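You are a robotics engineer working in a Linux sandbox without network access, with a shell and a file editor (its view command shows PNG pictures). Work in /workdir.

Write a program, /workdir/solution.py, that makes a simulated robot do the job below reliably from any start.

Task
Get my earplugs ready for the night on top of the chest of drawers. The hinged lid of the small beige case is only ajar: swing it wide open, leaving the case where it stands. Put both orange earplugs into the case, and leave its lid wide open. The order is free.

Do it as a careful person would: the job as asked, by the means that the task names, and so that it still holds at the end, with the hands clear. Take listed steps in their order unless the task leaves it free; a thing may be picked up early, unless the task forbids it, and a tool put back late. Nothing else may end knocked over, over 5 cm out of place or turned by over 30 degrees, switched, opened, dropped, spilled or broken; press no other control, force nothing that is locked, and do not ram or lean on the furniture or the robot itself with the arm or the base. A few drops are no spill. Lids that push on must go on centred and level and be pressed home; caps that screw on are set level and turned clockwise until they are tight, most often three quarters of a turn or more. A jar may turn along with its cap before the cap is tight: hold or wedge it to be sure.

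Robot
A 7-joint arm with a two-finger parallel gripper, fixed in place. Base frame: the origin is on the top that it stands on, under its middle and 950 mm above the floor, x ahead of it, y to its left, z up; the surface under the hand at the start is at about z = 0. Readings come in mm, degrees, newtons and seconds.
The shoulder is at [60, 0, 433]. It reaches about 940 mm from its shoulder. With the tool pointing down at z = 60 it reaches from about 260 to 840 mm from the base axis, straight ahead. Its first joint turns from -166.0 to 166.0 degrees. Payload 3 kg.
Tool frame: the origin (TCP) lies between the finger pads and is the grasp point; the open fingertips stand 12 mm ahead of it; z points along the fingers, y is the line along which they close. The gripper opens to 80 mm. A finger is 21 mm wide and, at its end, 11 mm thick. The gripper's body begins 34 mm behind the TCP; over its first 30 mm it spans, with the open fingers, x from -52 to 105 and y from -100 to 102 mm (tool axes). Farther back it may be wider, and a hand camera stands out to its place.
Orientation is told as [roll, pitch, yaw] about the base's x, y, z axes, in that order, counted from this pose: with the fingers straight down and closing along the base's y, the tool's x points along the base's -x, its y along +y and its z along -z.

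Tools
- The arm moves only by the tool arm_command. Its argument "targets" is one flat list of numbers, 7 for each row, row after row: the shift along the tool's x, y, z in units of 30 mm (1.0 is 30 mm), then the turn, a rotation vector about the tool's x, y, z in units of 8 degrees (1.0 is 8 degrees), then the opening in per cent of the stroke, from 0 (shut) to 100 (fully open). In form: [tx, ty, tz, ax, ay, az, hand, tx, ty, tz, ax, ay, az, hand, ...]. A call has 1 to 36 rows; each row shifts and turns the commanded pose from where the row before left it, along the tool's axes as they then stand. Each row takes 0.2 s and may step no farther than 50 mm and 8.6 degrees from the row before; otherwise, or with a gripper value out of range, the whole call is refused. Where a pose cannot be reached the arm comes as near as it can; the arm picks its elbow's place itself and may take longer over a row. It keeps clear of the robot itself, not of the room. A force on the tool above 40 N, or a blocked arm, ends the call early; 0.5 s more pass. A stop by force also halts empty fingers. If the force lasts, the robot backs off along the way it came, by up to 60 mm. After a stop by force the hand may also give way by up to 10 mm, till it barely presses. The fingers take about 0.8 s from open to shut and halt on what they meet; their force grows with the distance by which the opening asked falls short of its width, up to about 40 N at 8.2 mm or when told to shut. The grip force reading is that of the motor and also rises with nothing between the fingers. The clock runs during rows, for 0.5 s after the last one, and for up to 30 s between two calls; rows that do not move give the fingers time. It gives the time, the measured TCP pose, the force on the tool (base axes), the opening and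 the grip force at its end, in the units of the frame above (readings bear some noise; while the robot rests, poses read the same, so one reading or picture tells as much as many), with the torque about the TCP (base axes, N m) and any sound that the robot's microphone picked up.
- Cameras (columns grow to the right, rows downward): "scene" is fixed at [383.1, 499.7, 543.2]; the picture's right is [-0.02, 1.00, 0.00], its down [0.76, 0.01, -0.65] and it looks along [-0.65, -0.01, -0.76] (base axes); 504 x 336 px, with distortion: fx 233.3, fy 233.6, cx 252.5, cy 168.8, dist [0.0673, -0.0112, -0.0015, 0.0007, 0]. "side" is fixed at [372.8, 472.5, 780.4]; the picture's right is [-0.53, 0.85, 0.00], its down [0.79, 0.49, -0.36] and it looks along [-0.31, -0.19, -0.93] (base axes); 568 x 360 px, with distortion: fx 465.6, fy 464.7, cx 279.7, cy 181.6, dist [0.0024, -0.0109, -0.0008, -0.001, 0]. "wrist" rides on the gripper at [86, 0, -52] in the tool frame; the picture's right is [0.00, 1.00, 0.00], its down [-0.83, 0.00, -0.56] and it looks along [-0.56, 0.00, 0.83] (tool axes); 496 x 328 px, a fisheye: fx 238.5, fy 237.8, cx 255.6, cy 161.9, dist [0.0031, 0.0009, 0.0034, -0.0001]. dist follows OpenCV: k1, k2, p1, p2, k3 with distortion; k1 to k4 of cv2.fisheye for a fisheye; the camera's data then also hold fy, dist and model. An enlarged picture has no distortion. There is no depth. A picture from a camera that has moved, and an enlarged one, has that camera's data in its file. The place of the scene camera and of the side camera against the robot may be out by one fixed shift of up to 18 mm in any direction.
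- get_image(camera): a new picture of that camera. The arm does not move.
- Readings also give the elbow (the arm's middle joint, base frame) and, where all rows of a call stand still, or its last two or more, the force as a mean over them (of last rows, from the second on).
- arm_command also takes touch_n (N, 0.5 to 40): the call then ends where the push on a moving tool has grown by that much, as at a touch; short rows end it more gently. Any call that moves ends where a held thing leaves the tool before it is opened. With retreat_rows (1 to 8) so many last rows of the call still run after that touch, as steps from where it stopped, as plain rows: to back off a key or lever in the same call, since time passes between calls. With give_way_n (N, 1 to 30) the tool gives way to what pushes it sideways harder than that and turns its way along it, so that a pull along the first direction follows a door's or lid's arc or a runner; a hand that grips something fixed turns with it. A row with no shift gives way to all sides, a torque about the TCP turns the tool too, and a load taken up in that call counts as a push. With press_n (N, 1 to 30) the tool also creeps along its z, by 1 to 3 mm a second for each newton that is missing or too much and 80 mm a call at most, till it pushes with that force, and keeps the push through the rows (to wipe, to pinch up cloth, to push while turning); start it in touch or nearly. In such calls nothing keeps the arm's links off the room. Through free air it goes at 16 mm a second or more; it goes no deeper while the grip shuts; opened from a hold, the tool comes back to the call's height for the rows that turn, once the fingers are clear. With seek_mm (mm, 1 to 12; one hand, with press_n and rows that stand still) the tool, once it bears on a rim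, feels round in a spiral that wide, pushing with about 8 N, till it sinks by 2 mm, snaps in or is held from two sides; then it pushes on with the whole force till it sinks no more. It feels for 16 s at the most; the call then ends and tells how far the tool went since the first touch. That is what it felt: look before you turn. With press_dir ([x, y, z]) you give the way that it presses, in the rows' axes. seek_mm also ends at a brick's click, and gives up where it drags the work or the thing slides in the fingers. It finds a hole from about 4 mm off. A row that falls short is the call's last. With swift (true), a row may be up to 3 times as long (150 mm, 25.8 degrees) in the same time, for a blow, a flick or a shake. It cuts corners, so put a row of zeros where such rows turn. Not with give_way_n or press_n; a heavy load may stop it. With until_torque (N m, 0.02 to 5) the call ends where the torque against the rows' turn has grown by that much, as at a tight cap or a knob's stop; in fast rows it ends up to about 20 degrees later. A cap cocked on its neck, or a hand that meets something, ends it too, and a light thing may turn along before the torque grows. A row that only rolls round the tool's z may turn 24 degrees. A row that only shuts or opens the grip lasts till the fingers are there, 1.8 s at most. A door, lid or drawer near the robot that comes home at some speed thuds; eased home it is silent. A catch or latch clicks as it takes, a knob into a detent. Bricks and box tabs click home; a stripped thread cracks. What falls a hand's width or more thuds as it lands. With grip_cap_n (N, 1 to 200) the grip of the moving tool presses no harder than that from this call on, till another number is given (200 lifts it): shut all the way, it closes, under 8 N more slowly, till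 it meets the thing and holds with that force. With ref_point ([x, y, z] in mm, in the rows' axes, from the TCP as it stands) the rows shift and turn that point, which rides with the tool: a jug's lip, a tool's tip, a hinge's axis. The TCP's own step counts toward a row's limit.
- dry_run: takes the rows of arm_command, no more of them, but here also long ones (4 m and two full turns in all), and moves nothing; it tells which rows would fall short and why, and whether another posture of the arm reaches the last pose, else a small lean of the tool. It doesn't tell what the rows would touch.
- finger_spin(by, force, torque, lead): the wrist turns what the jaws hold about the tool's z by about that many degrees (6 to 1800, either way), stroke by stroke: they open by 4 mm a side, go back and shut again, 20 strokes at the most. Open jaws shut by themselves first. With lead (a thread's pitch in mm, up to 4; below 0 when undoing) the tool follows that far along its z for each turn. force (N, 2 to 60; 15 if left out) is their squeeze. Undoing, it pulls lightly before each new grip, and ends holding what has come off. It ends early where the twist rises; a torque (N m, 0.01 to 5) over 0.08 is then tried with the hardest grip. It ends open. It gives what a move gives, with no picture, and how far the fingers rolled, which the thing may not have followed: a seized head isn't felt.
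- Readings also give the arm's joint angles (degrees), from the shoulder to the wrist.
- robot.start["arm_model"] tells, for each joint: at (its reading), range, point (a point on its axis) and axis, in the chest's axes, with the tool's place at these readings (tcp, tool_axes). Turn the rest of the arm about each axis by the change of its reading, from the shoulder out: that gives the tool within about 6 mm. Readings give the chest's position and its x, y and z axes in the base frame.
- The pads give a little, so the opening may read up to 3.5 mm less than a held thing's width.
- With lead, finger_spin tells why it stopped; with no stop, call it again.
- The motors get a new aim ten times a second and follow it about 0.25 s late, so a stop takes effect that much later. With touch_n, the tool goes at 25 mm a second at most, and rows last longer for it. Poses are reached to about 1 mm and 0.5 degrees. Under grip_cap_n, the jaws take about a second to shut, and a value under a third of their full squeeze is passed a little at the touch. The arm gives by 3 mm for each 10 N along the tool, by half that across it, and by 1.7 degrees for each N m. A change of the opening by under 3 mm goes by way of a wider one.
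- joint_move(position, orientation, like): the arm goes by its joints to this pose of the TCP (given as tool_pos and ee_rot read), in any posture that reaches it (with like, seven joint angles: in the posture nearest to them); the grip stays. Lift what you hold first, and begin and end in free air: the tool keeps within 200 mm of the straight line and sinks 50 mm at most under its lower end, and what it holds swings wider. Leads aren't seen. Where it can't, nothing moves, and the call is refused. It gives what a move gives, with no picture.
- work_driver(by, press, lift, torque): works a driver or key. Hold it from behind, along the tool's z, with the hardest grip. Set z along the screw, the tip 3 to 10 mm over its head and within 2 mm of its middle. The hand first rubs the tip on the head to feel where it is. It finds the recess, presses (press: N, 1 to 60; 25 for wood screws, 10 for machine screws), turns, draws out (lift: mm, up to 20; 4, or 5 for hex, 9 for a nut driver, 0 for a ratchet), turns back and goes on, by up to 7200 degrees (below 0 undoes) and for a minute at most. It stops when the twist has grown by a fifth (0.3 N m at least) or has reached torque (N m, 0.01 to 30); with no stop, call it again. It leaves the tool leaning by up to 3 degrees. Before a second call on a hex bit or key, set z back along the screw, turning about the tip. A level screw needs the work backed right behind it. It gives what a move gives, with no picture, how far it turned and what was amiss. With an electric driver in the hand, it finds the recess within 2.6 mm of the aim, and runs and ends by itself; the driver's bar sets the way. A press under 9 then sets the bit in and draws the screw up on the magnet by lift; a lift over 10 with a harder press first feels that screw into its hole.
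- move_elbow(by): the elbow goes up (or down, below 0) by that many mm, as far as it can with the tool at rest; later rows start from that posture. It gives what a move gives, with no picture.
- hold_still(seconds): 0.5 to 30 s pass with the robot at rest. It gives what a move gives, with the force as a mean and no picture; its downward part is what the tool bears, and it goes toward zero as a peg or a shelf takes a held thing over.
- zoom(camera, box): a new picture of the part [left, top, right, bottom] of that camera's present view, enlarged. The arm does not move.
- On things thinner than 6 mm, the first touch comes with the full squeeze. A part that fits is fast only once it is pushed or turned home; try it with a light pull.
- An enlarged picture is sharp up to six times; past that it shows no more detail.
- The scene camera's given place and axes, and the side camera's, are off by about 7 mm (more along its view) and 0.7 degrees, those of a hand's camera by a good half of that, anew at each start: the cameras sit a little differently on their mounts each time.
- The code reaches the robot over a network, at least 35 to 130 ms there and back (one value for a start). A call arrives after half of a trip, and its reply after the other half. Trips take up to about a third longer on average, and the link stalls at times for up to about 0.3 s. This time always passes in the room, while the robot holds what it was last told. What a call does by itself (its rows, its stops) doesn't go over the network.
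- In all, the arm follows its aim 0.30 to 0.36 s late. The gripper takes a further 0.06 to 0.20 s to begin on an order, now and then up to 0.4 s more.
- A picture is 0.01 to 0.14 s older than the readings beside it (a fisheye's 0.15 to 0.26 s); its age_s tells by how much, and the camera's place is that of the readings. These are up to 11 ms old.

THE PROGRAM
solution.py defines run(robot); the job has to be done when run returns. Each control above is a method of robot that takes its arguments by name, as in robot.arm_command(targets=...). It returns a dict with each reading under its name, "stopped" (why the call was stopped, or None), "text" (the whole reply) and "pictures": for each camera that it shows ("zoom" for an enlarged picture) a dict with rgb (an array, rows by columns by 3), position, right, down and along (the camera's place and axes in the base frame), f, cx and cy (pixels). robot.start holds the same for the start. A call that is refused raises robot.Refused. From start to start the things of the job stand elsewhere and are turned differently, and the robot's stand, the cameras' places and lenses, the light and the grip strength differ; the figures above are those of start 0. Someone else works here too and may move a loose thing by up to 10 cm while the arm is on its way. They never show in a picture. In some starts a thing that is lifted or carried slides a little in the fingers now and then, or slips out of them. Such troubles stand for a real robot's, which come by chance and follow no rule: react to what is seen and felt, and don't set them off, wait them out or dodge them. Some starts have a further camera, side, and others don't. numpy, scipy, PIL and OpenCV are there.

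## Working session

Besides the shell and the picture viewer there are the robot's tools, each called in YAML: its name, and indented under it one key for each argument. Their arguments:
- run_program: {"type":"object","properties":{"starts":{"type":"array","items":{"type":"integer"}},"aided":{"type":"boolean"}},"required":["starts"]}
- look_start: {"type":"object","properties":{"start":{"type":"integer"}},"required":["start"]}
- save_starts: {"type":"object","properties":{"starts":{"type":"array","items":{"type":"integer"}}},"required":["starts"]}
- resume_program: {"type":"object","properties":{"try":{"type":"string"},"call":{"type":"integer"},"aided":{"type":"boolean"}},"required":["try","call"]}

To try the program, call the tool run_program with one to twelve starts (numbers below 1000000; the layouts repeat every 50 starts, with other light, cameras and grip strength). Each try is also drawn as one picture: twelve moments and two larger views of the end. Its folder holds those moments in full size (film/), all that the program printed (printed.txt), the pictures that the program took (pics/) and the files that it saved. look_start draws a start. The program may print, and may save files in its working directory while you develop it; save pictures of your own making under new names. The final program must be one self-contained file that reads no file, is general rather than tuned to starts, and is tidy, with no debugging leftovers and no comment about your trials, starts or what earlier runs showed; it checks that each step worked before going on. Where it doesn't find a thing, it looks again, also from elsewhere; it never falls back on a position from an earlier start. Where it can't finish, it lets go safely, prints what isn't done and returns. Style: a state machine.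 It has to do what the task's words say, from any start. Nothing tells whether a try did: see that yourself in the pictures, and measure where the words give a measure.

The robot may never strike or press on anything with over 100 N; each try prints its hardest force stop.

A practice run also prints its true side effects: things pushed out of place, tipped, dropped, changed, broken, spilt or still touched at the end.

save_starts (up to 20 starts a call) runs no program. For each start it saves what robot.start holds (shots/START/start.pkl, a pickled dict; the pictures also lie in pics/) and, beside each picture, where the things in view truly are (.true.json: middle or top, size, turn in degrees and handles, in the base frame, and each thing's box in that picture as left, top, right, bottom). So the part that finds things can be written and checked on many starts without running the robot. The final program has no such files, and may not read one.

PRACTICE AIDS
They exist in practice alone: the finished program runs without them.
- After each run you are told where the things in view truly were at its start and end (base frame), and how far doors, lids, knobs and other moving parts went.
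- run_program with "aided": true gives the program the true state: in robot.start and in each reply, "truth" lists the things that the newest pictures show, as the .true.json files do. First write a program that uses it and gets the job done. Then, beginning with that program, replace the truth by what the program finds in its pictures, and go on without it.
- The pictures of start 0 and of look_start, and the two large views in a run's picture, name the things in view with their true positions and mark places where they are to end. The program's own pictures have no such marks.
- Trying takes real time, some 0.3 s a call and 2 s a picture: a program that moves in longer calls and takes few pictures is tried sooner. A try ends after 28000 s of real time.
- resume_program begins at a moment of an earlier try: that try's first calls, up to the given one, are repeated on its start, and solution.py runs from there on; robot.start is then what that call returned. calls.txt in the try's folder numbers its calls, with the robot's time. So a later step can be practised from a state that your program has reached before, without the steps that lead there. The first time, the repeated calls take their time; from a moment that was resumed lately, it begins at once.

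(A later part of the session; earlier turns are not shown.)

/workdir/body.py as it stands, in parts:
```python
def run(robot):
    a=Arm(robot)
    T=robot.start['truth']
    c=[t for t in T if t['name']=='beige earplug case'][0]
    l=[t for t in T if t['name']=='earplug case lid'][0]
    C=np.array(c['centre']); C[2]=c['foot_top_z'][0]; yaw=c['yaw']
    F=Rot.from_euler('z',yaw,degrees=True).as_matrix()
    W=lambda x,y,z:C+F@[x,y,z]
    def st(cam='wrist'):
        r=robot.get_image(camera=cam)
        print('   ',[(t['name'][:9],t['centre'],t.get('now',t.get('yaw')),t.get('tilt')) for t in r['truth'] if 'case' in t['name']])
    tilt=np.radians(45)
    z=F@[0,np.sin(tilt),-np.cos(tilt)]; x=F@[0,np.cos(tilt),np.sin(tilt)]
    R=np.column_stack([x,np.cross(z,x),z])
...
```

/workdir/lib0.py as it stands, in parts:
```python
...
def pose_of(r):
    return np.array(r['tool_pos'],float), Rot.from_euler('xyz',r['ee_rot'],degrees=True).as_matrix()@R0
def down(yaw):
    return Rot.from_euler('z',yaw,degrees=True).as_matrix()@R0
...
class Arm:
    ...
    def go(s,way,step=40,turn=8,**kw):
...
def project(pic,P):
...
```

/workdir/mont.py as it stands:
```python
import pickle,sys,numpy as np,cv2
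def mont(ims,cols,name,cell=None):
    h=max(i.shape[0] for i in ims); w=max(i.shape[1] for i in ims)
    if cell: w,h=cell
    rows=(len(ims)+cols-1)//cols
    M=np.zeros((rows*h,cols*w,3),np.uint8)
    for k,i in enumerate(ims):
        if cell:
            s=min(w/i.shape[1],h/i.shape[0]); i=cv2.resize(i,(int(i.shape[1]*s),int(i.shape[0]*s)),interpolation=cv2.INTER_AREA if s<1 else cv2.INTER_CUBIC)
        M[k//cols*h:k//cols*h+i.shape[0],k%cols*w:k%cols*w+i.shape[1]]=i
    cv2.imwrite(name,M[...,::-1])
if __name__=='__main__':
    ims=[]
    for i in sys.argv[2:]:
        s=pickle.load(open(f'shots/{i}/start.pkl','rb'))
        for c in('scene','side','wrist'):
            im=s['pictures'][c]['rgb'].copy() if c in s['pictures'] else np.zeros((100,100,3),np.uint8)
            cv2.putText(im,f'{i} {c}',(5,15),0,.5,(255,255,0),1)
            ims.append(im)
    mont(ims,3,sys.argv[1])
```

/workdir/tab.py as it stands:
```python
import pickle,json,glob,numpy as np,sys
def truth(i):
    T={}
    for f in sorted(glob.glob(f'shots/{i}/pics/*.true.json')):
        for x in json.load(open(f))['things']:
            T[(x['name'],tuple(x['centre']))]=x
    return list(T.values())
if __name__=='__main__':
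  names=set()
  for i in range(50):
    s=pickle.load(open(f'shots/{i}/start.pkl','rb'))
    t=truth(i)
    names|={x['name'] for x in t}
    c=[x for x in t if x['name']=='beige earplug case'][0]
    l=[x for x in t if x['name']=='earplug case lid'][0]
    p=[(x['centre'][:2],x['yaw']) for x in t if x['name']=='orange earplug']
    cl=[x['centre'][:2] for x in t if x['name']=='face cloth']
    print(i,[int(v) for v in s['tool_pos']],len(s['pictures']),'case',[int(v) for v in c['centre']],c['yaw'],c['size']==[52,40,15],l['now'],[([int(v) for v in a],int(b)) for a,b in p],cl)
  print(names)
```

run_program:
  starts: [0]
  aided: true

```text
start 0: the program ran to its end; ended at 39 s after 32 calls; force stops 0; side effects: none; picture: runs/006_start0/film.png
truly, at the start (base frame, mm): earplug case lid middle [185.0, 397.0, 28.0], turned to 29.6 degrees (shut 0.0, open 115.0); orange earplug middle [198.0, 481.0, 4.0], turned 135.0 degrees; beige earplug case middle [187.0, 393.0, 8.0], turned 19.0 degrees; orange earplug middle [311.0, 453.0, 4.0], turned 135.0 degrees; face cloth middle [2.0, 113.0, 3.0]
truly, at the end (base frame, mm): earplug case lid middle [175.0, 426.0, 33.0], turned to 111.8 degrees (shut 0.0, open 115.0); orange earplug middle [198.0, 481.0, 4.0], turned 135.0 degrees; beige earplug case middle [186.0, 396.0, 8.0], turned 19.0 degrees; orange earplug middle [311.0, 453.0, 4.0], turned 135.0 degrees; black usb charger middle [474.0, 389.0, 13.0], turned -135.0 degrees; face cloth middle [2.0, 113.0, 3.0]
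truly, parts that move: earplug case lid turns from 0 (shut) to 115 (open) degrees: 29.6 at the start, 29.6 to 111.8 on the way, 111.8 at the end
 [('earplug c', [185.0, 397.0, 28.0], 29.6, None), ('beige ear', [187.0, 393.0, 8.0], 19.0, 0)]
go [195.8 367.6  30.1] [196.6 368.9  29.7] [-0.1, 44.9, -71.1] None [0.0, -0.6, 0.5] 18.1
    [('earplug c', [185.0, 397.0, 28.0], 29.6, None), ('beige ear', [187.0, 393.0, 8.0], 19.0, 0)]
go [195.5 368.3  34.1] [195.4 368.4  34.7] [0.2, 45.4, -71.0] None [0.4, 0.5, 1.2] 18.1
30
    [('earplug c', [185.0, 398.0, 29.0], 32.9, None), ('beige ear', [186.0, 393.0, 8.0], 19.0, 0)]
go [194.3 371.7  39.2] [194.5 371.3  39. ] [0.0, 44.9, -70.6] None [1.2, 0.2, 0.1] 18.1
40
    [('earplug c', [184.0, 400.0, 31.0], 39.5, None), ('beige ear', [186.0, 394.0, 8.0], 19.0, 0)]
go [192.9 375.9  43.6] [193.4 375.7  44.4] [-0.1, 44.9, -71.2] None [-0.1, -0.3, 0.6] 18.1
50
    [('earplug c', [183.0, 403.0, 33.0], 48.5, None), ('beige ear', [186.0, 395.0, 8.0], 19.0, 0)]
go [191.2 380.8  47.2] [190.9 380.9  47.4] [-0.1, 44.9, -71.2] None [-0.7, -1.1, -0.2] 18.1
60
    [('earplug c', [182.0, 407.0, 35.0], 57.4, None), ('beige ear', [186.0, 395.0, 8.0], 19.0, 0)]
go [189.4 386.2  49.9] [189.1 385.2  49.5] [-0.1, 45.0, -71.2] None [0.4, 0.6, -0.6] 18.1
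70
    [('earplug c', [181.0, 410.0, 36.0], 65.2, None), ('beige ear', [186.0, 395.0, 8.0], 19.0, 0)]
go [187.4 391.9  51.5] [187.9 393.1  51.8] [0.0, 45.0, -70.7] None [0.1, -0.2, 0.0] 18.1
80
    [('earplug c', [179.0, 414.0, 36.0], 77.5, None), ('beige ear', [186.0, 396.0, 8.0], 19.0, 0)]
go [185.3 397.8  52.1] [185.3 397.7  52.2] [-0.1, 44.9, -71.2] None [0.0, -0.4, 0.4] 18.1
90
    [('earplug c', [179.0, 417.0, 36.0], 85.4, None), ('beige ear', [186.0, 396.0, 8.0], 19.0, 0)]
go [183.3 403.7  51.5] [183.4 403.4  52.3] [-0.1, 45.0, -71.2] None [0.3, -0.4, -0.7] 18.1
100
    [('earplug c', [177.0, 420.0, 36.0], 94.4, None), ('beige ear', [186.0, 396.0, 8.0], 19.0, 0)]
go [181.3 409.5  49.9] [181.3 409.4  49. ] [0.6, 45.2, -70.3] None [-0.1, -0.6, 0.3] 18.1
110
    [('earplug c', [176.0, 424.0, 34.0], 105.3, None), ('beige ear', [186.0, 396.0, 8.0], 19.0, 0)]
go [180.2 412.7  48.4] [179.9 412.9  48. ] [-0.1, 45.0, -71.2] None [-0.3, -1.0, -0.2] 18.1
116
    [('earplug c', [175.0, 426.0, 33.0], 111.8, None), ('beige ear', [186.0, 396.0, 8.0], 19.0, 0)]
go [195.4 368.5  81.1] [196.  368.7  80.9] [0.0, 45.0, -70.7] None [1.0, 0.0, -1.3] 18.1
    [('earplug c', [175.0, 426.0, 33.0], 111.8, None), ('beige ear', [186.0, 396.0, 8.0], 19.0, 0)]
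    [('earplug c', [175.0, 426.0, 33.0], 111.8, None), ('beige ear', [186.0, 396.0, 8.0], 19.0, 0)]
```

```bash
cd /workdir; ls runs/006_start0/pics/*.png; python3 -c "
import glob,cv2
from mont import mont
f=sorted(glob.glob('runs/006_start0/pics/*.png'))[3:]
f=[f[i] for i in (0,1,2,4,6,8,11,12,13)]
mont([cv2.imread(x)[...,::-1] for x in f],3,'v/a.png',(496,400))
"
```

```text
runs/006_start0/pics/000_scene.png
runs/006_start0/pics/000_side.png
runs/006_start0/pics/000_wrist.png
runs/006_start0/pics/006_wrist.png
runs/006_start0/pics/008_wrist.png
runs/006_start0/pics/010_wrist.png
runs/006_start0/pics/013_wrist.png
runs/006_start0/pics/015_wrist.png
runs/006_start0/pics/017_wrist.png
runs/006_start0/pics/020_wrist.png
runs/006_start0/pics/022_wrist.png
runs/006_start0/pics/024_wrist.png
runs/006_start0/pics/026_wrist.png
runs/006_start0/pics/029_wrist.png
runs/006_start0/pics/031_wrist.png
runs/006_start0/pics/034_wrist.png
runs/006_start0/pics/035_zoom.png
runs/006_start0/pics/038_wrist.png
```

View /workdir/v/a.png

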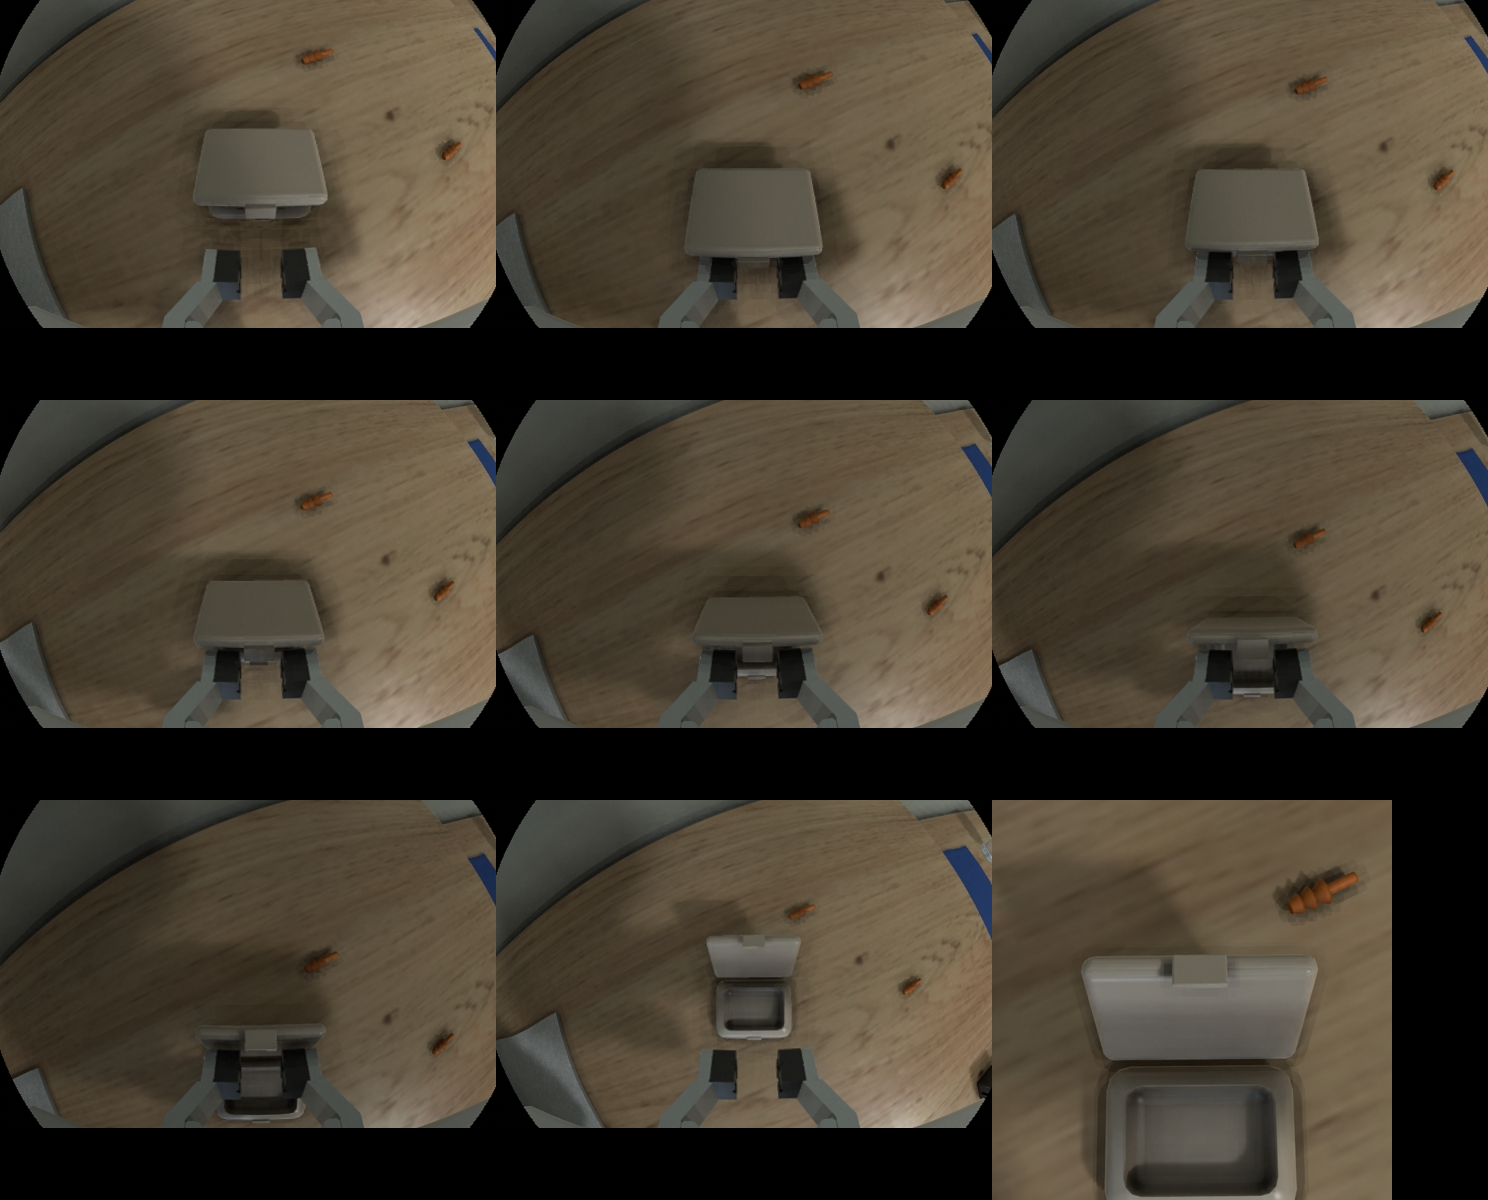

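View /workdir/runs/006_start0/film.png

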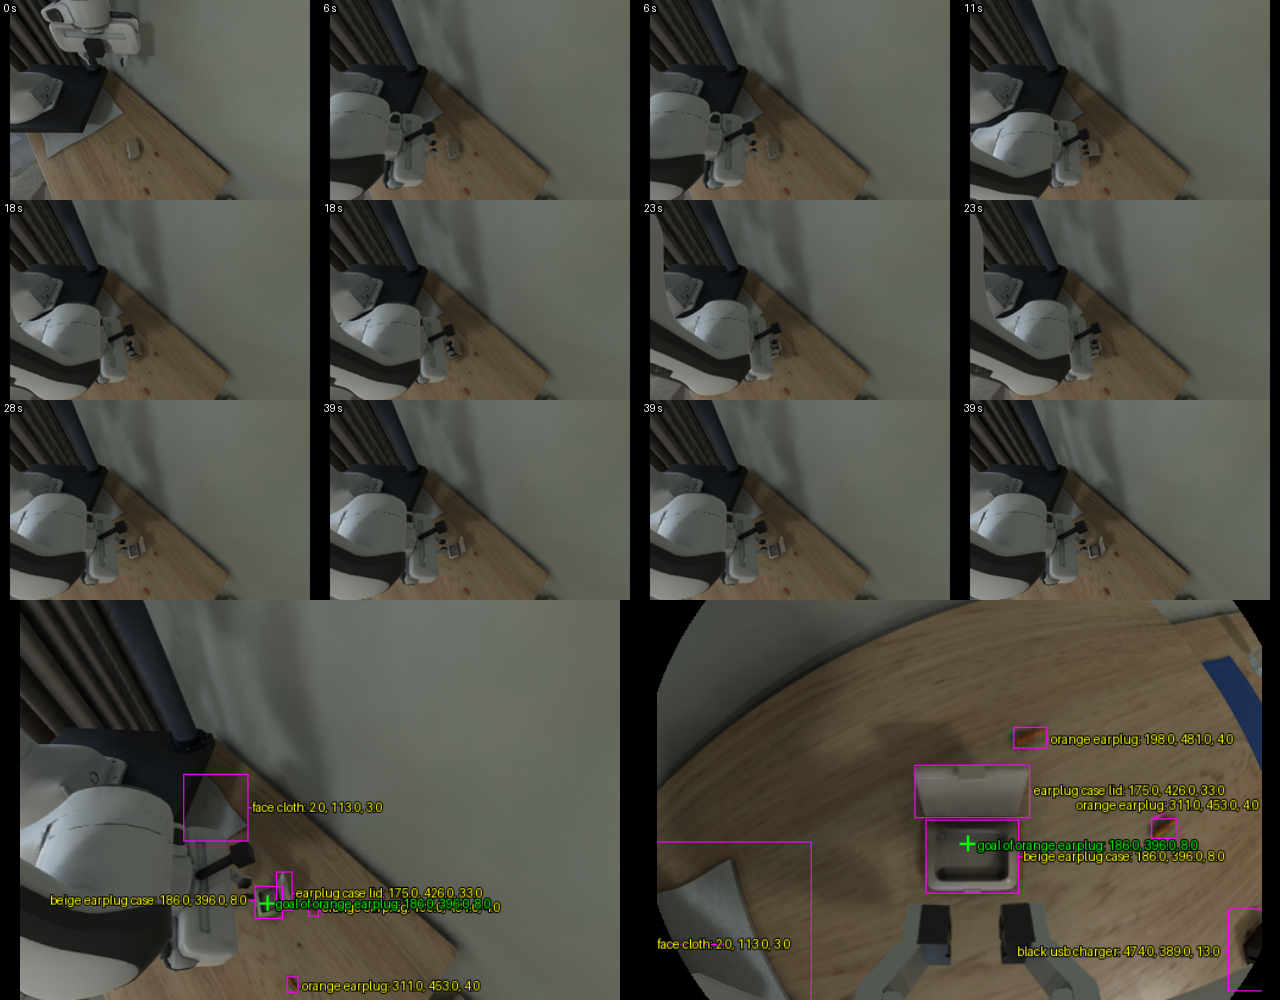

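```bash
cd /workdir; cat > ortho.py <<'E'
import pickle,sys,numpy as np,cv2
from lib0 import *
from tab import truth
from mont import mont
def frame(i):
    t=truth(i)
    p=[x for x in t if x['name']=='orange earplug']
    z=p[0]['foot_top_z'][0]
    a=np.radians(p[0]['yaw']); v=np.array([np.cos(a),np.sin(a),0]); u=np.array([v[1],-v[0],0])
    A=max((np.array(x['centre']) for x in p),key=lambda c:c@v); A[2]=z
    return A,u,v
if __name__=='__main__':
    ims=[]
    for i in sys.argv[1:]:
        s=pickle.load(open(f'shots/{i}/start.pkl','rb'))
        A,u,v=frame(i)
        U,V=np.meshgrid(np.arange(-700,400,2.),np.arange(300,-450,-2.))
        P=A+U[...,None]*u+V[...,None]*v
        for c in('scene','side','wrist'):
            pic=s['pictures'][c]; uv=project(pic,P).astype(np.float32)
            im=cv2.remap(pic['rgb'],uv[...,0],uv[...,1],cv2.INTER_LINEAR)
            for k in range(0,550,50): im[:,k]=im[:,k]//2+[60,60,0]
            for k in range(0,375,50): im[k]=im[k]//2+[60,60,0]
            cv2.putText(im,f'{i} {c}',(5,15),0,.5,(255,255,0),1)
            ims.append(im)
    mont(ims,3,'v/a.png')
E
python3 ortho.py 3 12 19 2
python3 - <<'E'
from ortho import *
for i in range(50):
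    A,u,v=frame(i); t=truth(i)
    s=pickle.load(open(f'shots/{i}/start.pkl','rb'))
    c=[x for x in t if x['name']=='beige earplug case'][0]; d=np.array(c['centre'])-A
    fy=np.radians(c['yaw']-90); f=np.array([np.cos(fy),np.sin(fy),0])
    h=np.array(s['tool_pos'])-A
    print(i,'case uv',int(d@u),int(d@v),'front-to-wall angle',int(np.degrees(np.arctan2(f@u,f@v))),'base',int(-A@u),int(-A@v),-A[2],'wall az',int(np.degrees(np.arctan2(v[1],v[0]))),'hand',int(h@u),int(h@v),int(h[2]), 'r',int(np.hypot(*c['centre'][:2])))
E
```

```text
0 case uv -70 -54 front-to-wall angle -154 base -480 -200 -0.0 wall az 135 hand -222 15 291 r 435
1 case uv -67 -36 front-to-wall angle 7 base -429 -199 -0.0 wall az 135 hand 122 -148 332 r 397
2 case uv -188 -34 front-to-wall angle -62 base 420 -100 -150.0 wall az -135 hand -35 -402 322 r 612
3 case uv -144 114 front-to-wall angle 102 base -430 -150 -0.0 wall az 90 hand 108 -18 257 r 389
4 case uv 56 -19 front-to-wall angle 53 base -480 -200 -0.0 wall az 135 hand -223 16 288 r 566
5 case uv 112 -160 front-to-wall angle -177 base 420 -100 -150.0 wall az -135 hand -114 -31 272 r 313
6 case uv -14 -111 front-to-wall angle -54 base -480 -200 -0.0 wall az 135 hand 11 -690 199 r 473
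7 case uv -177 -256 front-to-wall angle 140 base 420 -100 -150.0 wall az -90 hand -79 -255 282 r 617
8 case uv -195 -175 front-to-wall angle 123 base 420 -100 -150.0 wall az -90 hand 7 -35 236 r 619
9 case uv -14 -70 front-to-wall angle 132 base -429 -199 -0.0 wall az 135 hand -197 42 337 r 434
10 case uv 38 -231 front-to-wall angle -126 base 420 -100 -150.0 wall az -90 hand -145 -189 189 r 402
11 case uv 114 -130 front-to-wall angle -162 base -480 -200 -0.0 wall az 135 hand 58 -351 322 r 598
12 case uv -64 -245 front-to-wall angle 176 base 420 -100 -150.0 wall az -90 hand 107 24 275 r 505
13 case uv -143 -276 front-to-wall angle 67 base 420 -100 -150.0 wall az -90 hand 113 36 322 r 589
14 case uv -84 -233 front-to-wall angle 40 base 420 -100 -150.0 wall az -90 hand 70 -432 279 r 521
15 case uv -195 -6 front-to-wall angle -98 base -480 -200 -0.0 wall az 135 hand -35 -72 292 r 344
16 case uv -39 -178 front-to-wall angle -51 base -480 -200 -0.0 wall az 135 hand -39 -533 270 r 441
17 case uv 72 -166 front-to-wall angle 92 base -480 -200 -0.0 wall az 135 hand -197 52 338 r 553
18 case uv 58 -202 front-to-wall angle 17 base -480 -200 -0.0 wall az 135 hand 18 -141 316 r 538
19 case uv 1 94 front-to-wall angle -21 base -429 -199 -0.0 wall az 135 hand 70 -202 229 r 522
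20 case uv -22 -83 front-to-wall angle -42 base -429 -199 -0.0 wall az 135 hand 101 -375 315 r 423
21 case uv -181 -24 front-to-wall angle 166 base 420 -100 -150.0 wall az -135 hand -73 -34 276 r 605
22 case uv -14 -94 front-to-wall angle -4 base 420 -100 -150.0 wall az -135 hand -43 -23 271 r 434
23 case uv -97 91 front-to-wall angle -134 base -480 -200 -0.0 wall az 45 hand -99 38 199 r 481
24 case uv -45 -113 front-to-wall angle 79 base -480 -200 -0.0 wall az 135 hand -140 30 276 r 442
25 case uv -196 -210 front-to-wall angle -4 base 420 -100 -150.0 wall az -135 hand -32 -287 279 r 626
26 case uv -144 -41 front-to-wall angle -158 base -480 -200 -0.0 wall az 135 hand 44 -396 294 r 370
27 case uv -202 -76 front-to-wall angle 163 base 420 -100 -150.0 wall az -135 hand 52 -274 244 r 622
28 case uv -82 -37 front-to-wall angle -85 base 420 -100 -150.0 wall az -135 hand -41 -275 270 r 506
29 case uv 50 -271 front-to-wall angle 26 base -480 -200 -0.0 wall az 135 hand -2 -107 298 r 535
30 case uv -47 -159 front-to-wall angle -10 base 420 -100 -150.0 wall az -90 hand -63 -141 278 r 470
31 case uv -202 -50 front-to-wall angle -152 base 420 -100 -150.0 wall az -135 hand -11 -360 234 r 624
32 case uv -33 -289 front-to-wall angle 0 base -429 -199 -0.0 wall az 135 hand 111 -295 254 r 406
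33 case uv -198 -276 front-to-wall angle 65 base 420 -100 -150.0 wall az -90 hand -130 -69 327 r 642
34 case uv -181 -189 front-to-wall angle 33 base 420 -100 -150.0 wall az -90 hand -14 -72 318 r 607
35 case uv -88 -16 front-to-wall angle -22 base -429 -199 -0.0 wall az 135 hand 75 -262 256 r 387
36 case uv -157 -207 front-to-wall angle -155 base 420 -100 -150.0 wall az -90 hand -96 5 233 r 586
37 case uv -62 -130 front-to-wall angle -165 base -480 -200 -0.0 wall az 135 hand -25 -93 267 r 423
38 case uv -98 -48 front-to-wall angle 45 base -480 -200 -0.0 wall az 135 hand 42 -399 232 r 410
39 case uv -195 -248 front-to-wall angle -18 base 420 -100 -150.0 wall az -135 hand -27 -95 240 r 632
40 case uv -100 -267 front-to-wall angle 117 base -480 -200 -0.0 wall az 135 hand -157 54 315 r 385
41 case uv 59 -225 front-to-wall angle -66 base -380 -200 -0.0 wall az 90 hand -111 1 327 r 439
42 case uv -195 62 front-to-wall angle 112 base -479 -149 -0.0 wall az 135 hand 1 -87 272 r 354
43 case uv -149 -200 front-to-wall angle 116 base 420 -100 -150.0 wall az -90 hand 36 -396 336 r 577
44 case uv 70 -21 front-to-wall angle -77 base -480 -200 -0.0 wall az 135 hand 15 -378 332 r 579
45 case uv 113 -73 front-to-wall angle 178 base -429 -199 -0.0 wall az 135 hand 36 -64 310 r 557
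46 case uv 7 -65 front-to-wall angle -102 base -480 -200 -0.0 wall az 135 hand 10 31 291 r 505
47 case uv -160 33 front-to-wall angle 155 base 420 -100 -150.0 wall az -90 hand -260 32 189 r 595
48 case uv 0 96 front-to-wall angle 40 base -429 -199 -0.0 wall az 135 hand 171 -541 200 r 522
49 case uv 91 -178 front-to-wall angle -147 base -480 -200 -0.0 wall az 135 hand -4 -101 312 r 572
```

View /workdir/v/a.png

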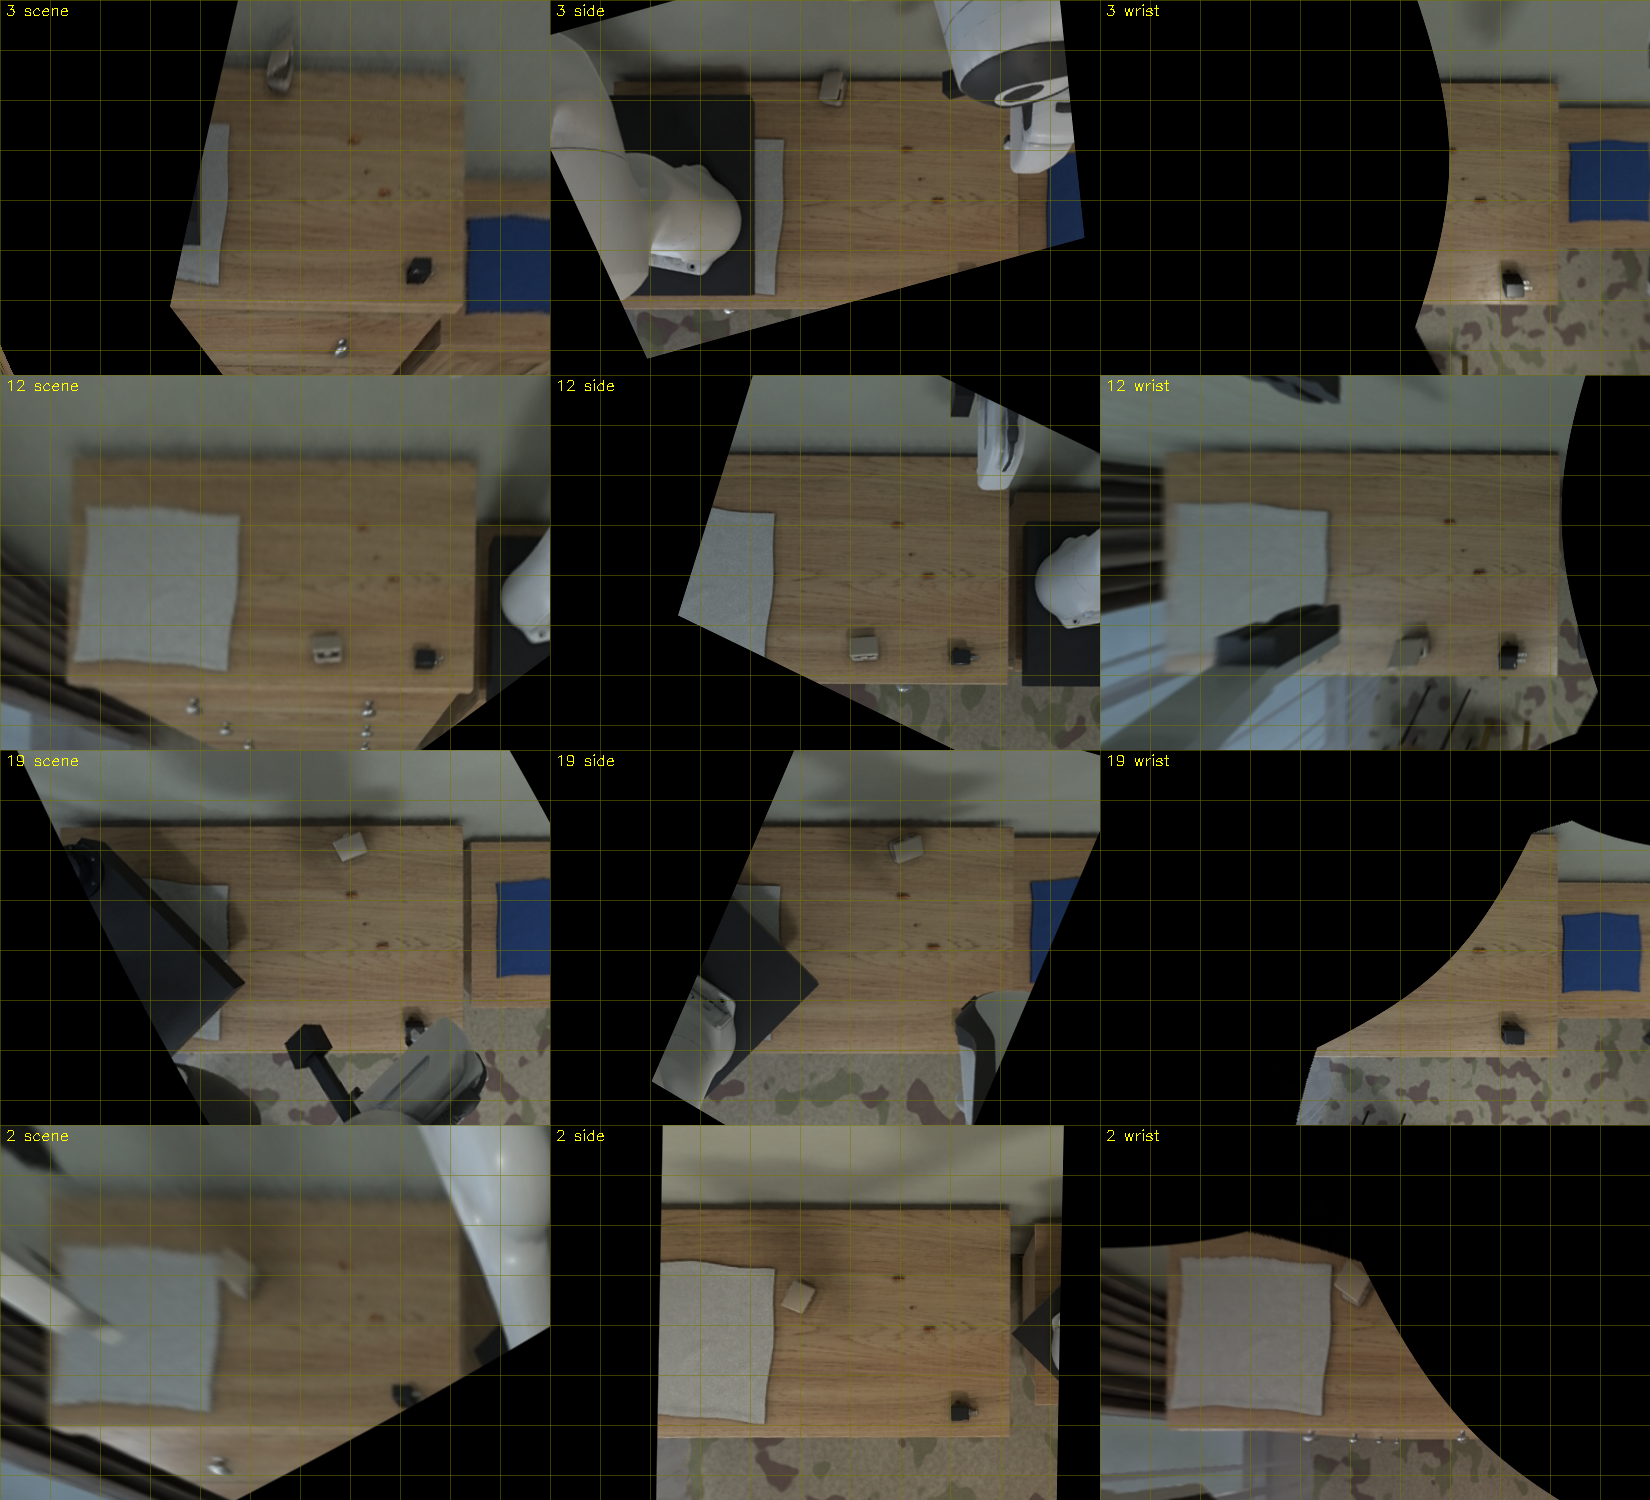

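```bash
cd /workdir; cat > body.py <<'E'
def run(robot):
    a=Arm(robot)
    out=[]
    sc=robot.start['pictures']['scene']; print(sc['position'],sc['along'])
    P=np.array([520,60,420.])
    d=sc['position']-P; az=np.degrees(np.arctan2(d[1],d[0])); print(az,d)
    for yaw,h in ((az-90,0),(az-180,100),(az-135,0)):
        r=a.go([(P,down(yaw),h)]); r=robot.hold_still(seconds=1)
        u,v=project(sc,P+[0,0,110])[0]
        r2=robot.zoom(camera='scene',box=[int(u-60),int(v-60),int(u+60),int(v+60)])
        out.append((r2['pictures']['zoom'],pose_of(r)))
    rows=a.rows([(P+[300,0,-200],down(0),0)],step=400,turn=180)
    print(robot.dry_run(targets=[float(v) for x in rows for v in x]))
    rows=a.rows([(P+[100,0,-200],down(0),0)],step=400,turn=180)
    print(robot.dry_run(targets=[float(v) for x in rows for v in x]))
    rows=a.rows([(np.array([150,100,60]),down(0),0)],step=100,turn=30)
    print(robot.dry_run(targets=[float(v) for x in rows for v in x]))
    pickle.dump(out,open('out.pkl','wb'))
E
cat lib0.py body.py > solution.py; python3 -c "
import pickle
for i in range(50):
    s=pickle.load(open(f'shots/{i}/start.pkl','rb'));p=s['pictures']['scene'];print(i,p['position'],p['along'].round(2),p['f'],p['rgb'].shape[:2],s['pictures']['wrist']['f'],s['pictures']['wrist']['rgb'].shape[:2]) if i in(2,3,5,7,8,10,12,13,14,30,33) else 0"
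```

```text
2 [393.1 624.8 871.1] [-0.26 -0.96 -0.08] 185.8 (336, 504) 238.5 (328, 496)
3 [ 235.6 -637.2  546.6] [ 0.6   0.49 -0.64] 241.3 (336, 504) 238.5 (328, 496)
5 [229.2 484.5 854.3] [ 0.35 -0.59 -0.72] 246.9 (336, 504) 238.5 (328, 496)
7 [405.3 629.4 697.9] [ 0.2  -0.79 -0.58] 197.5 (336, 504) 238.5 (328, 496)
8 [414.6 636.6 856.1] [ 0.56 -0.51 -0.65] 199.7 (336, 504) 238.5 (328, 496)
10 [236.1 637.5 696.8] [ 0.62 -0.48 -0.62] 221.1 (336, 504) 238.5 (328, 496)
12 [410.3 485.2 854.2] [ 0.39 -0.57 -0.72] 185.4 (336, 504) 238.5 (328, 496)
13 [236.6 638.9 856.2] [ 0.63 -0.42 -0.65] 217.1 (336, 504) 238.5 (328, 496)
14 [ 63.9 631.2 701.4] [ 0.53 -0.72 -0.45] 231.9 (336, 504) 238.5 (328, 496)
30 [399.1 629.2 697.4] [-0.04 -0.8  -0.6 ] 253.9 (336, 504) 238.5 (328, 496)
33 [228.1 478.2 701.2] [ 0.31 -0.83 -0.46] 227.8 (336, 504) 238.5 (328, 496)
```

run_program:
  starts: [7]
  aided: true

```text
start 7: the program ran to its end; ended at 12 s after 12 calls; force stops 0; side effects: none; picture: runs/007_start7/film.png
truly, at the start (base frame, mm): earplug case lid middle [600.0, 153.0, 178.0], turned to 29.6 degrees (shut 0.0, open 115.0); orange earplug middle [420.0, -100.0, 154.0], turned -90.0 degrees; beige earplug case middle [597.0, 156.0, 158.0], turned -141.0 degrees; orange earplug middle [360.0, 0.0, 154.0], turned -90.0 degrees; black usb charger middle [290.0, 160.0, 163.0], turned 0.0 degrees; face cloth middle [819.0, 21.0, 153.0]; top chest drawer middle [600.0, 54.0, 10.0], slid to 0.0 (shut 0.0, open 343.0)
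truly, at the end (base frame, mm): earplug case lid middle [600.0, 153.0, 178.0], turned to 29.6 degrees (shut 0.0, open 115.0); orange earplug middle [420.0, -100.0, 154.0], turned -90.0 degrees; beige earplug case middle [597.0, 156.0, 158.0], turned -141.0 degrees; orange earplug middle [360.0, 0.0, 154.0], turned -90.0 degrees; black usb charger middle [290.0, 160.0, 163.0], turned 0.0 degrees; face cloth middle [819.0, 21.0, 153.0]; top chest drawer middle [600.0, 54.0, 10.0], slid to 0.0 (shut 0.0, open 343.0)
truly, parts that move: earplug case lid turns from 0 (shut) to 115 (open) degrees: 29.6 at the start, 29.6 to 29.6 on the way, 29.6 at the end; top chest drawer slides from 0 (shut) to 343 (open) mm: 0 at the start, 0 to 0 on the way, 0 at the end
]}, {'name': 'orange earplug', 'centre': [420.0, -100.0, 154.0], 'size': [8.0, 8.0, 24.0], 'yaw': -90.0, 'tilt': 90, 'foot_top_z': [150.0, 158.0]}, {'name': 'beige earplug case', 'centre': [597.0, 156.0, 158.0], 'size': [52.0, 40.0, 15.0], 'yaw': -141.0, 'tilt': 0, 'foot_top_z': [150.0, 165.0]}, {'name': 'orange earplug', 'centre': [360.0, 0.0, 154.0], 'size': [8.0, 8.0, 24.0], 'yaw': -90.0, 'tilt': 90, 'foot_top_z': [150.0, 158.0]}, {'name': 'black usb charger', 'centre': [290.0, 160.0, 163.0], 'size': [26.0, 28.0, 52.0], 'yaw': 0.0, 'tilt': 90, 'foot_top_z': [150.0, 176.0]}, {'name': 'face cloth', 'centre': [819.0, 21.0, 153.0], 'corners': [[983.0, 171.0, 153.0], [681.0, 184.0, 153.0], [662.0, -120.0, 153.0], [964.0, -133.0, 153.0]], 'top_z': 155.0}, {'name': 'top chest drawer', 'centre': [600.0, 54.0, 10.0], 'handles': [[801.0, 224.0, 31.0], [399.0, 224.0, 31.0]], 'moves': 'slides', 'axis': [0.0, 1.0, 0.0], 'now': 0.0, 'shut_open': [0.0, 343.0]}], 'pictures': {}}
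{'stopped': None, 'text': "would fall short: row 4, 5, 6 (row 4: the arm would meet the robot's body; short by 51.0 mm and 4.0 degrees; no clear posture reaches the last pose from here)", 'would fall short': "row 4, 5, 6 (row 4: the arm would meet the robot's body; short by 51.0 mm and 4.0 degrees; no clear posture reaches the last pose from here)", 'truth': [{'name': 'earplug case lid', 'centre': [600.0, 153.0, 178.0], 'moves': 'turns', 'axis': [0.78, 0.63, 0.0], 'pivot': [610.0, 140.0, 165.0], 'now': 29.6, 'shut_open': [0.0, 115.0]}, {'name': 'orange earplug', 'centre': [420.0, -100.0, 154.0], 'size': [8.0, 8.0, 24.0], 'yaw': -90.0, 'tilt': 90, 'foot_top_z': [150.0, 158.0]}, {'name': 'beige earplug case', 'centre': [597.0, 156.0, 158.0], 'size': [52.0, 40.0, 15.0], 'yaw': -141.0, 'tilt': 0, 'foot_top_z': [150.0, 165.0]}, {'name': 'orange earplug', 'centre': [360.0, 0.0, 154.0], 'size': [8.0, 8.0, 24.0], 'yaw': -90.0, 'tilt': 90, 'foot_top_z': [150.0, 158.0]}, {'name': 'black usb charger', 'centre': [290.0, 160.0, 163.0], 'size': [26.0, 28.0, 52.0], 'yaw': 0.0, 'tilt': 90, 'foot_top_z': [150.0, 176.0]}, {'name': 'face cloth', 'centre': [819.0, 21.0, 153.0], 'corners': [[983.0, 171.0, 153.0], [681.0, 184.0, 153.0], [662.0, -120.0, 153.0], [964.0, -133.0, 153.0]], 'top_z': 155.0}, {'name': 'top chest drawer', 'centre': [600.0, 54.0, 10.0], 'handles': [[801.0, 224.0, 31.0], [399.0, 224.0, 31.0]], 'moves': 'slides', 'axis': [0.0, 1.0, 0.0], 'now': 0.0, 'shut_open': [0.0, 343.0]}], 'pictures': {}}
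```

```bash
cd /workdir; grep -o "'text': [^,]*,[^,]*," runs/007_start7/printed.txt | cut -c1-300; python3 - <<'E'
import pickle,numpy as np,cv2
from lib0 import *
from mont import mont
o=pickle.load(open('runs/007_start7/out.pkl','rb'))
ims=[]
for k,(pic,(p,R)) in enumerate(o):
    im=cv2.resize(pic['rgb'],None,fx=1.6,fy=1.6,interpolation=cv2.INTER_CUBIC)
    ax=[1,0,0] if k==0 else [0,1,0]
    if k<2:
      for z in range(-300,1,50):
        q=project(pic,p+(R@np.array([np.array(ax)*s+[0,0,z] for s in(-100,100)]).T).T)*1.6
        cv2.line(im,tuple(q[0].astype(int)),tuple(q[1].astype(int)),(255,255,0),1)
      for s in range(-100,101,50):
        q=project(pic,p+(R@np.array([np.array(ax)*s+[0,0,z] for z in(-300,12)]).T).T)*1.6
        cv2.line(im,tuple(q[0].astype(int)),tuple(q[1].astype(int)),(255,255,0),1)
    ims.append(im)
mont(ims,3,'v/a.png',(640,640))
E
```

```text
'text': 'every row is in reach', 'every row is in reach': '',
'text': 'every row is in reach', 'every row is in reach': '',
'text': "would fall short: row 4, 5,
```

View /workdir/v/a.png

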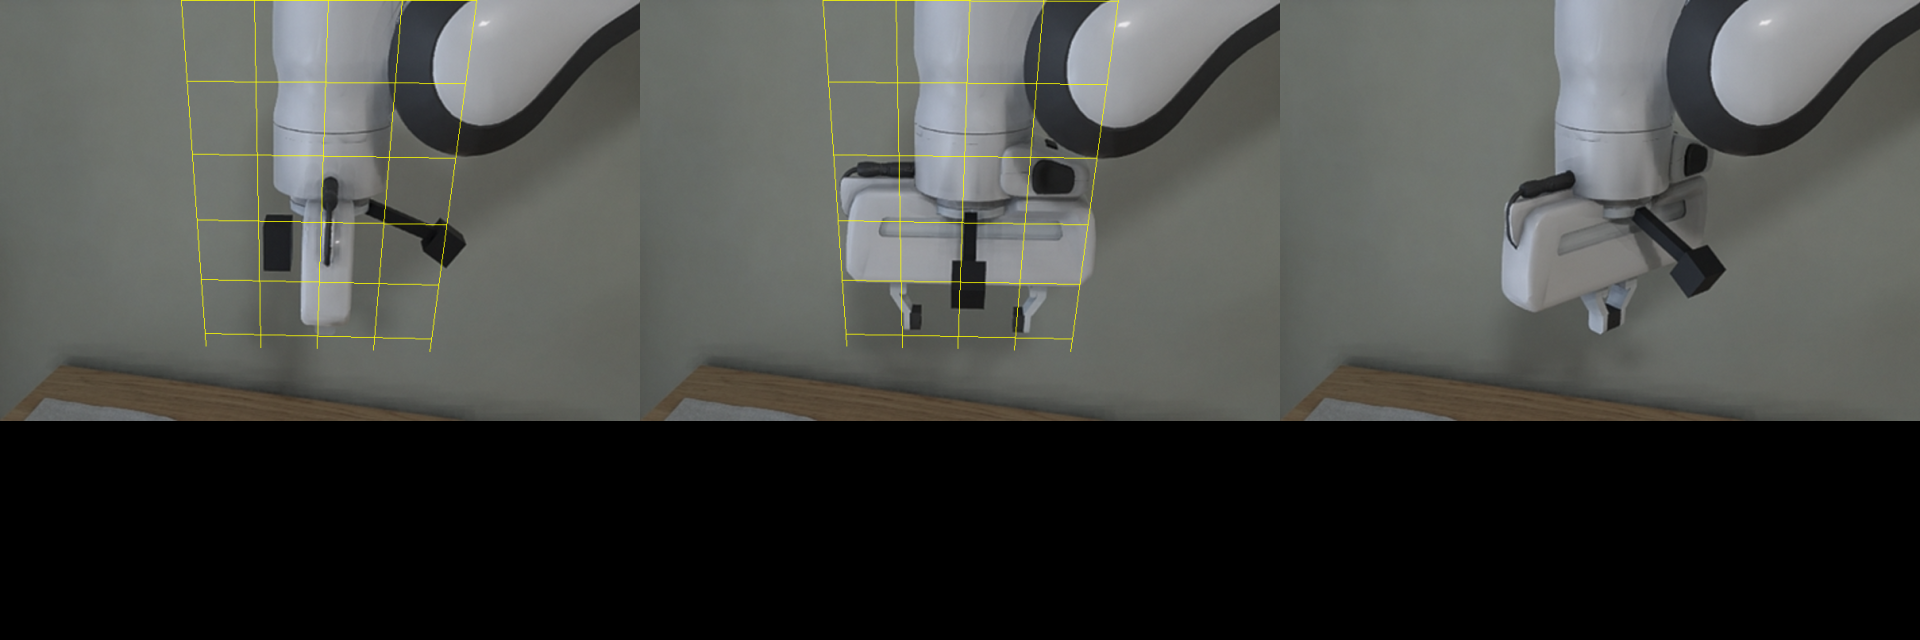

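```bash
cd /workdir; cat > body.py <<'E'
def run(robot):
    a=Arm(robot)
    T=robot.start['truth']
    c=[t for t in T if t['name']=='beige earplug case'][0]
    C=np.array(c['centre']); C[2]=c['foot_top_z'][0]; yaw=c['yaw']
    F=Rot.from_euler('z',yaw,degrees=True).as_matrix()
    W=lambda x,y,z:C+F@[x,y,z]
    def st(cam='wrist'):
        r=robot.get_image(camera=cam)
        print('   ',[(t['name'][:9],t['centre'],t.get('now',t.get('yaw')),t.get('tilt')) for t in r['truth'] if 'case' in t['name']])
    def RR(lean):
        t=np.radians(lean)
        z=F@[0,np.sin(t),-np.cos(t)]; x=F@[0,np.cos(t),np.sin(t)]
        return np.column_stack([x,np.cross(z,x),z])
    def G(th,lean,back=0):
        t=np.radians(th)
        return W(0,21-32*np.cos(t)+3*np.sin(t),15+32*np.sin(t)+3*np.cos(t))-RR(lean)@[0,0,5+back]
    a.go([(a.p,down(yaw-90),100)])
    for th0,th1,l0 in ((30,72,30),(72,116,30)):
        a.go([(G(th0,l0,40),RR(l0),90)]);robot.hold_still(seconds=.5)
        a.go([(G(th0,l0),RR(l0),90)]*3,step=10)
        st()
        r=a.go([(G(th0,l0),RR(l0),0)]*3,grip_cap_n=3); print(r['finger_force'])
        st()
        for th in (th0+(th1-th0)/2,th1):
            a.go([(G(t,l0-(t-th0)),RR(l0-(t-th0)),0) for t in np.linspace(th-(th1-th0)/2,th,8)[1:]])
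            st()
        l=l0-(th1-th0)
        a.go([(G(th1,l),RR(l),90)]*3)
        st()
        a.go([(G(th1,l,40),RR(l),90)],step=10)
        st()
    robot.zoom(camera='wrist',box=[180,80,330,230])
    # touch
    a.go([(W(0,-80,80),RR(0),0)]*3); a.go([(W(0,-80,22),RR(0),0)]*3)
    r=a.go([(W(0,-80,5),RR(0),0)],step=2,touch_n=3); print(r['text'])
    r=robot.hold_still(seconds=1); print(r['tool_pos'],r['force'])
    r=robot.arm_command(targets=[0,0,0,0,0,0,0]*3); print(r['tool_pos'],r['force'])
    for k in range(4):
      r=robot.arm_command(targets=[0,0,-1/30,0,0,0,0]+[0,0,0,0,0,0,0]*3); print(r['tool_pos'],r['force'])
    for k in range(3):
      r=robot.arm_command(targets=[0,0,-1,0,0,0,0]); print(r['tool_pos'],r['force'])
    for k in range(3):
      r=robot.hold_still(seconds=.5); print(r['tool_pos'],r['force'])
E
cat lib0.py body.py > solution.py
```

```text
(no output)
```

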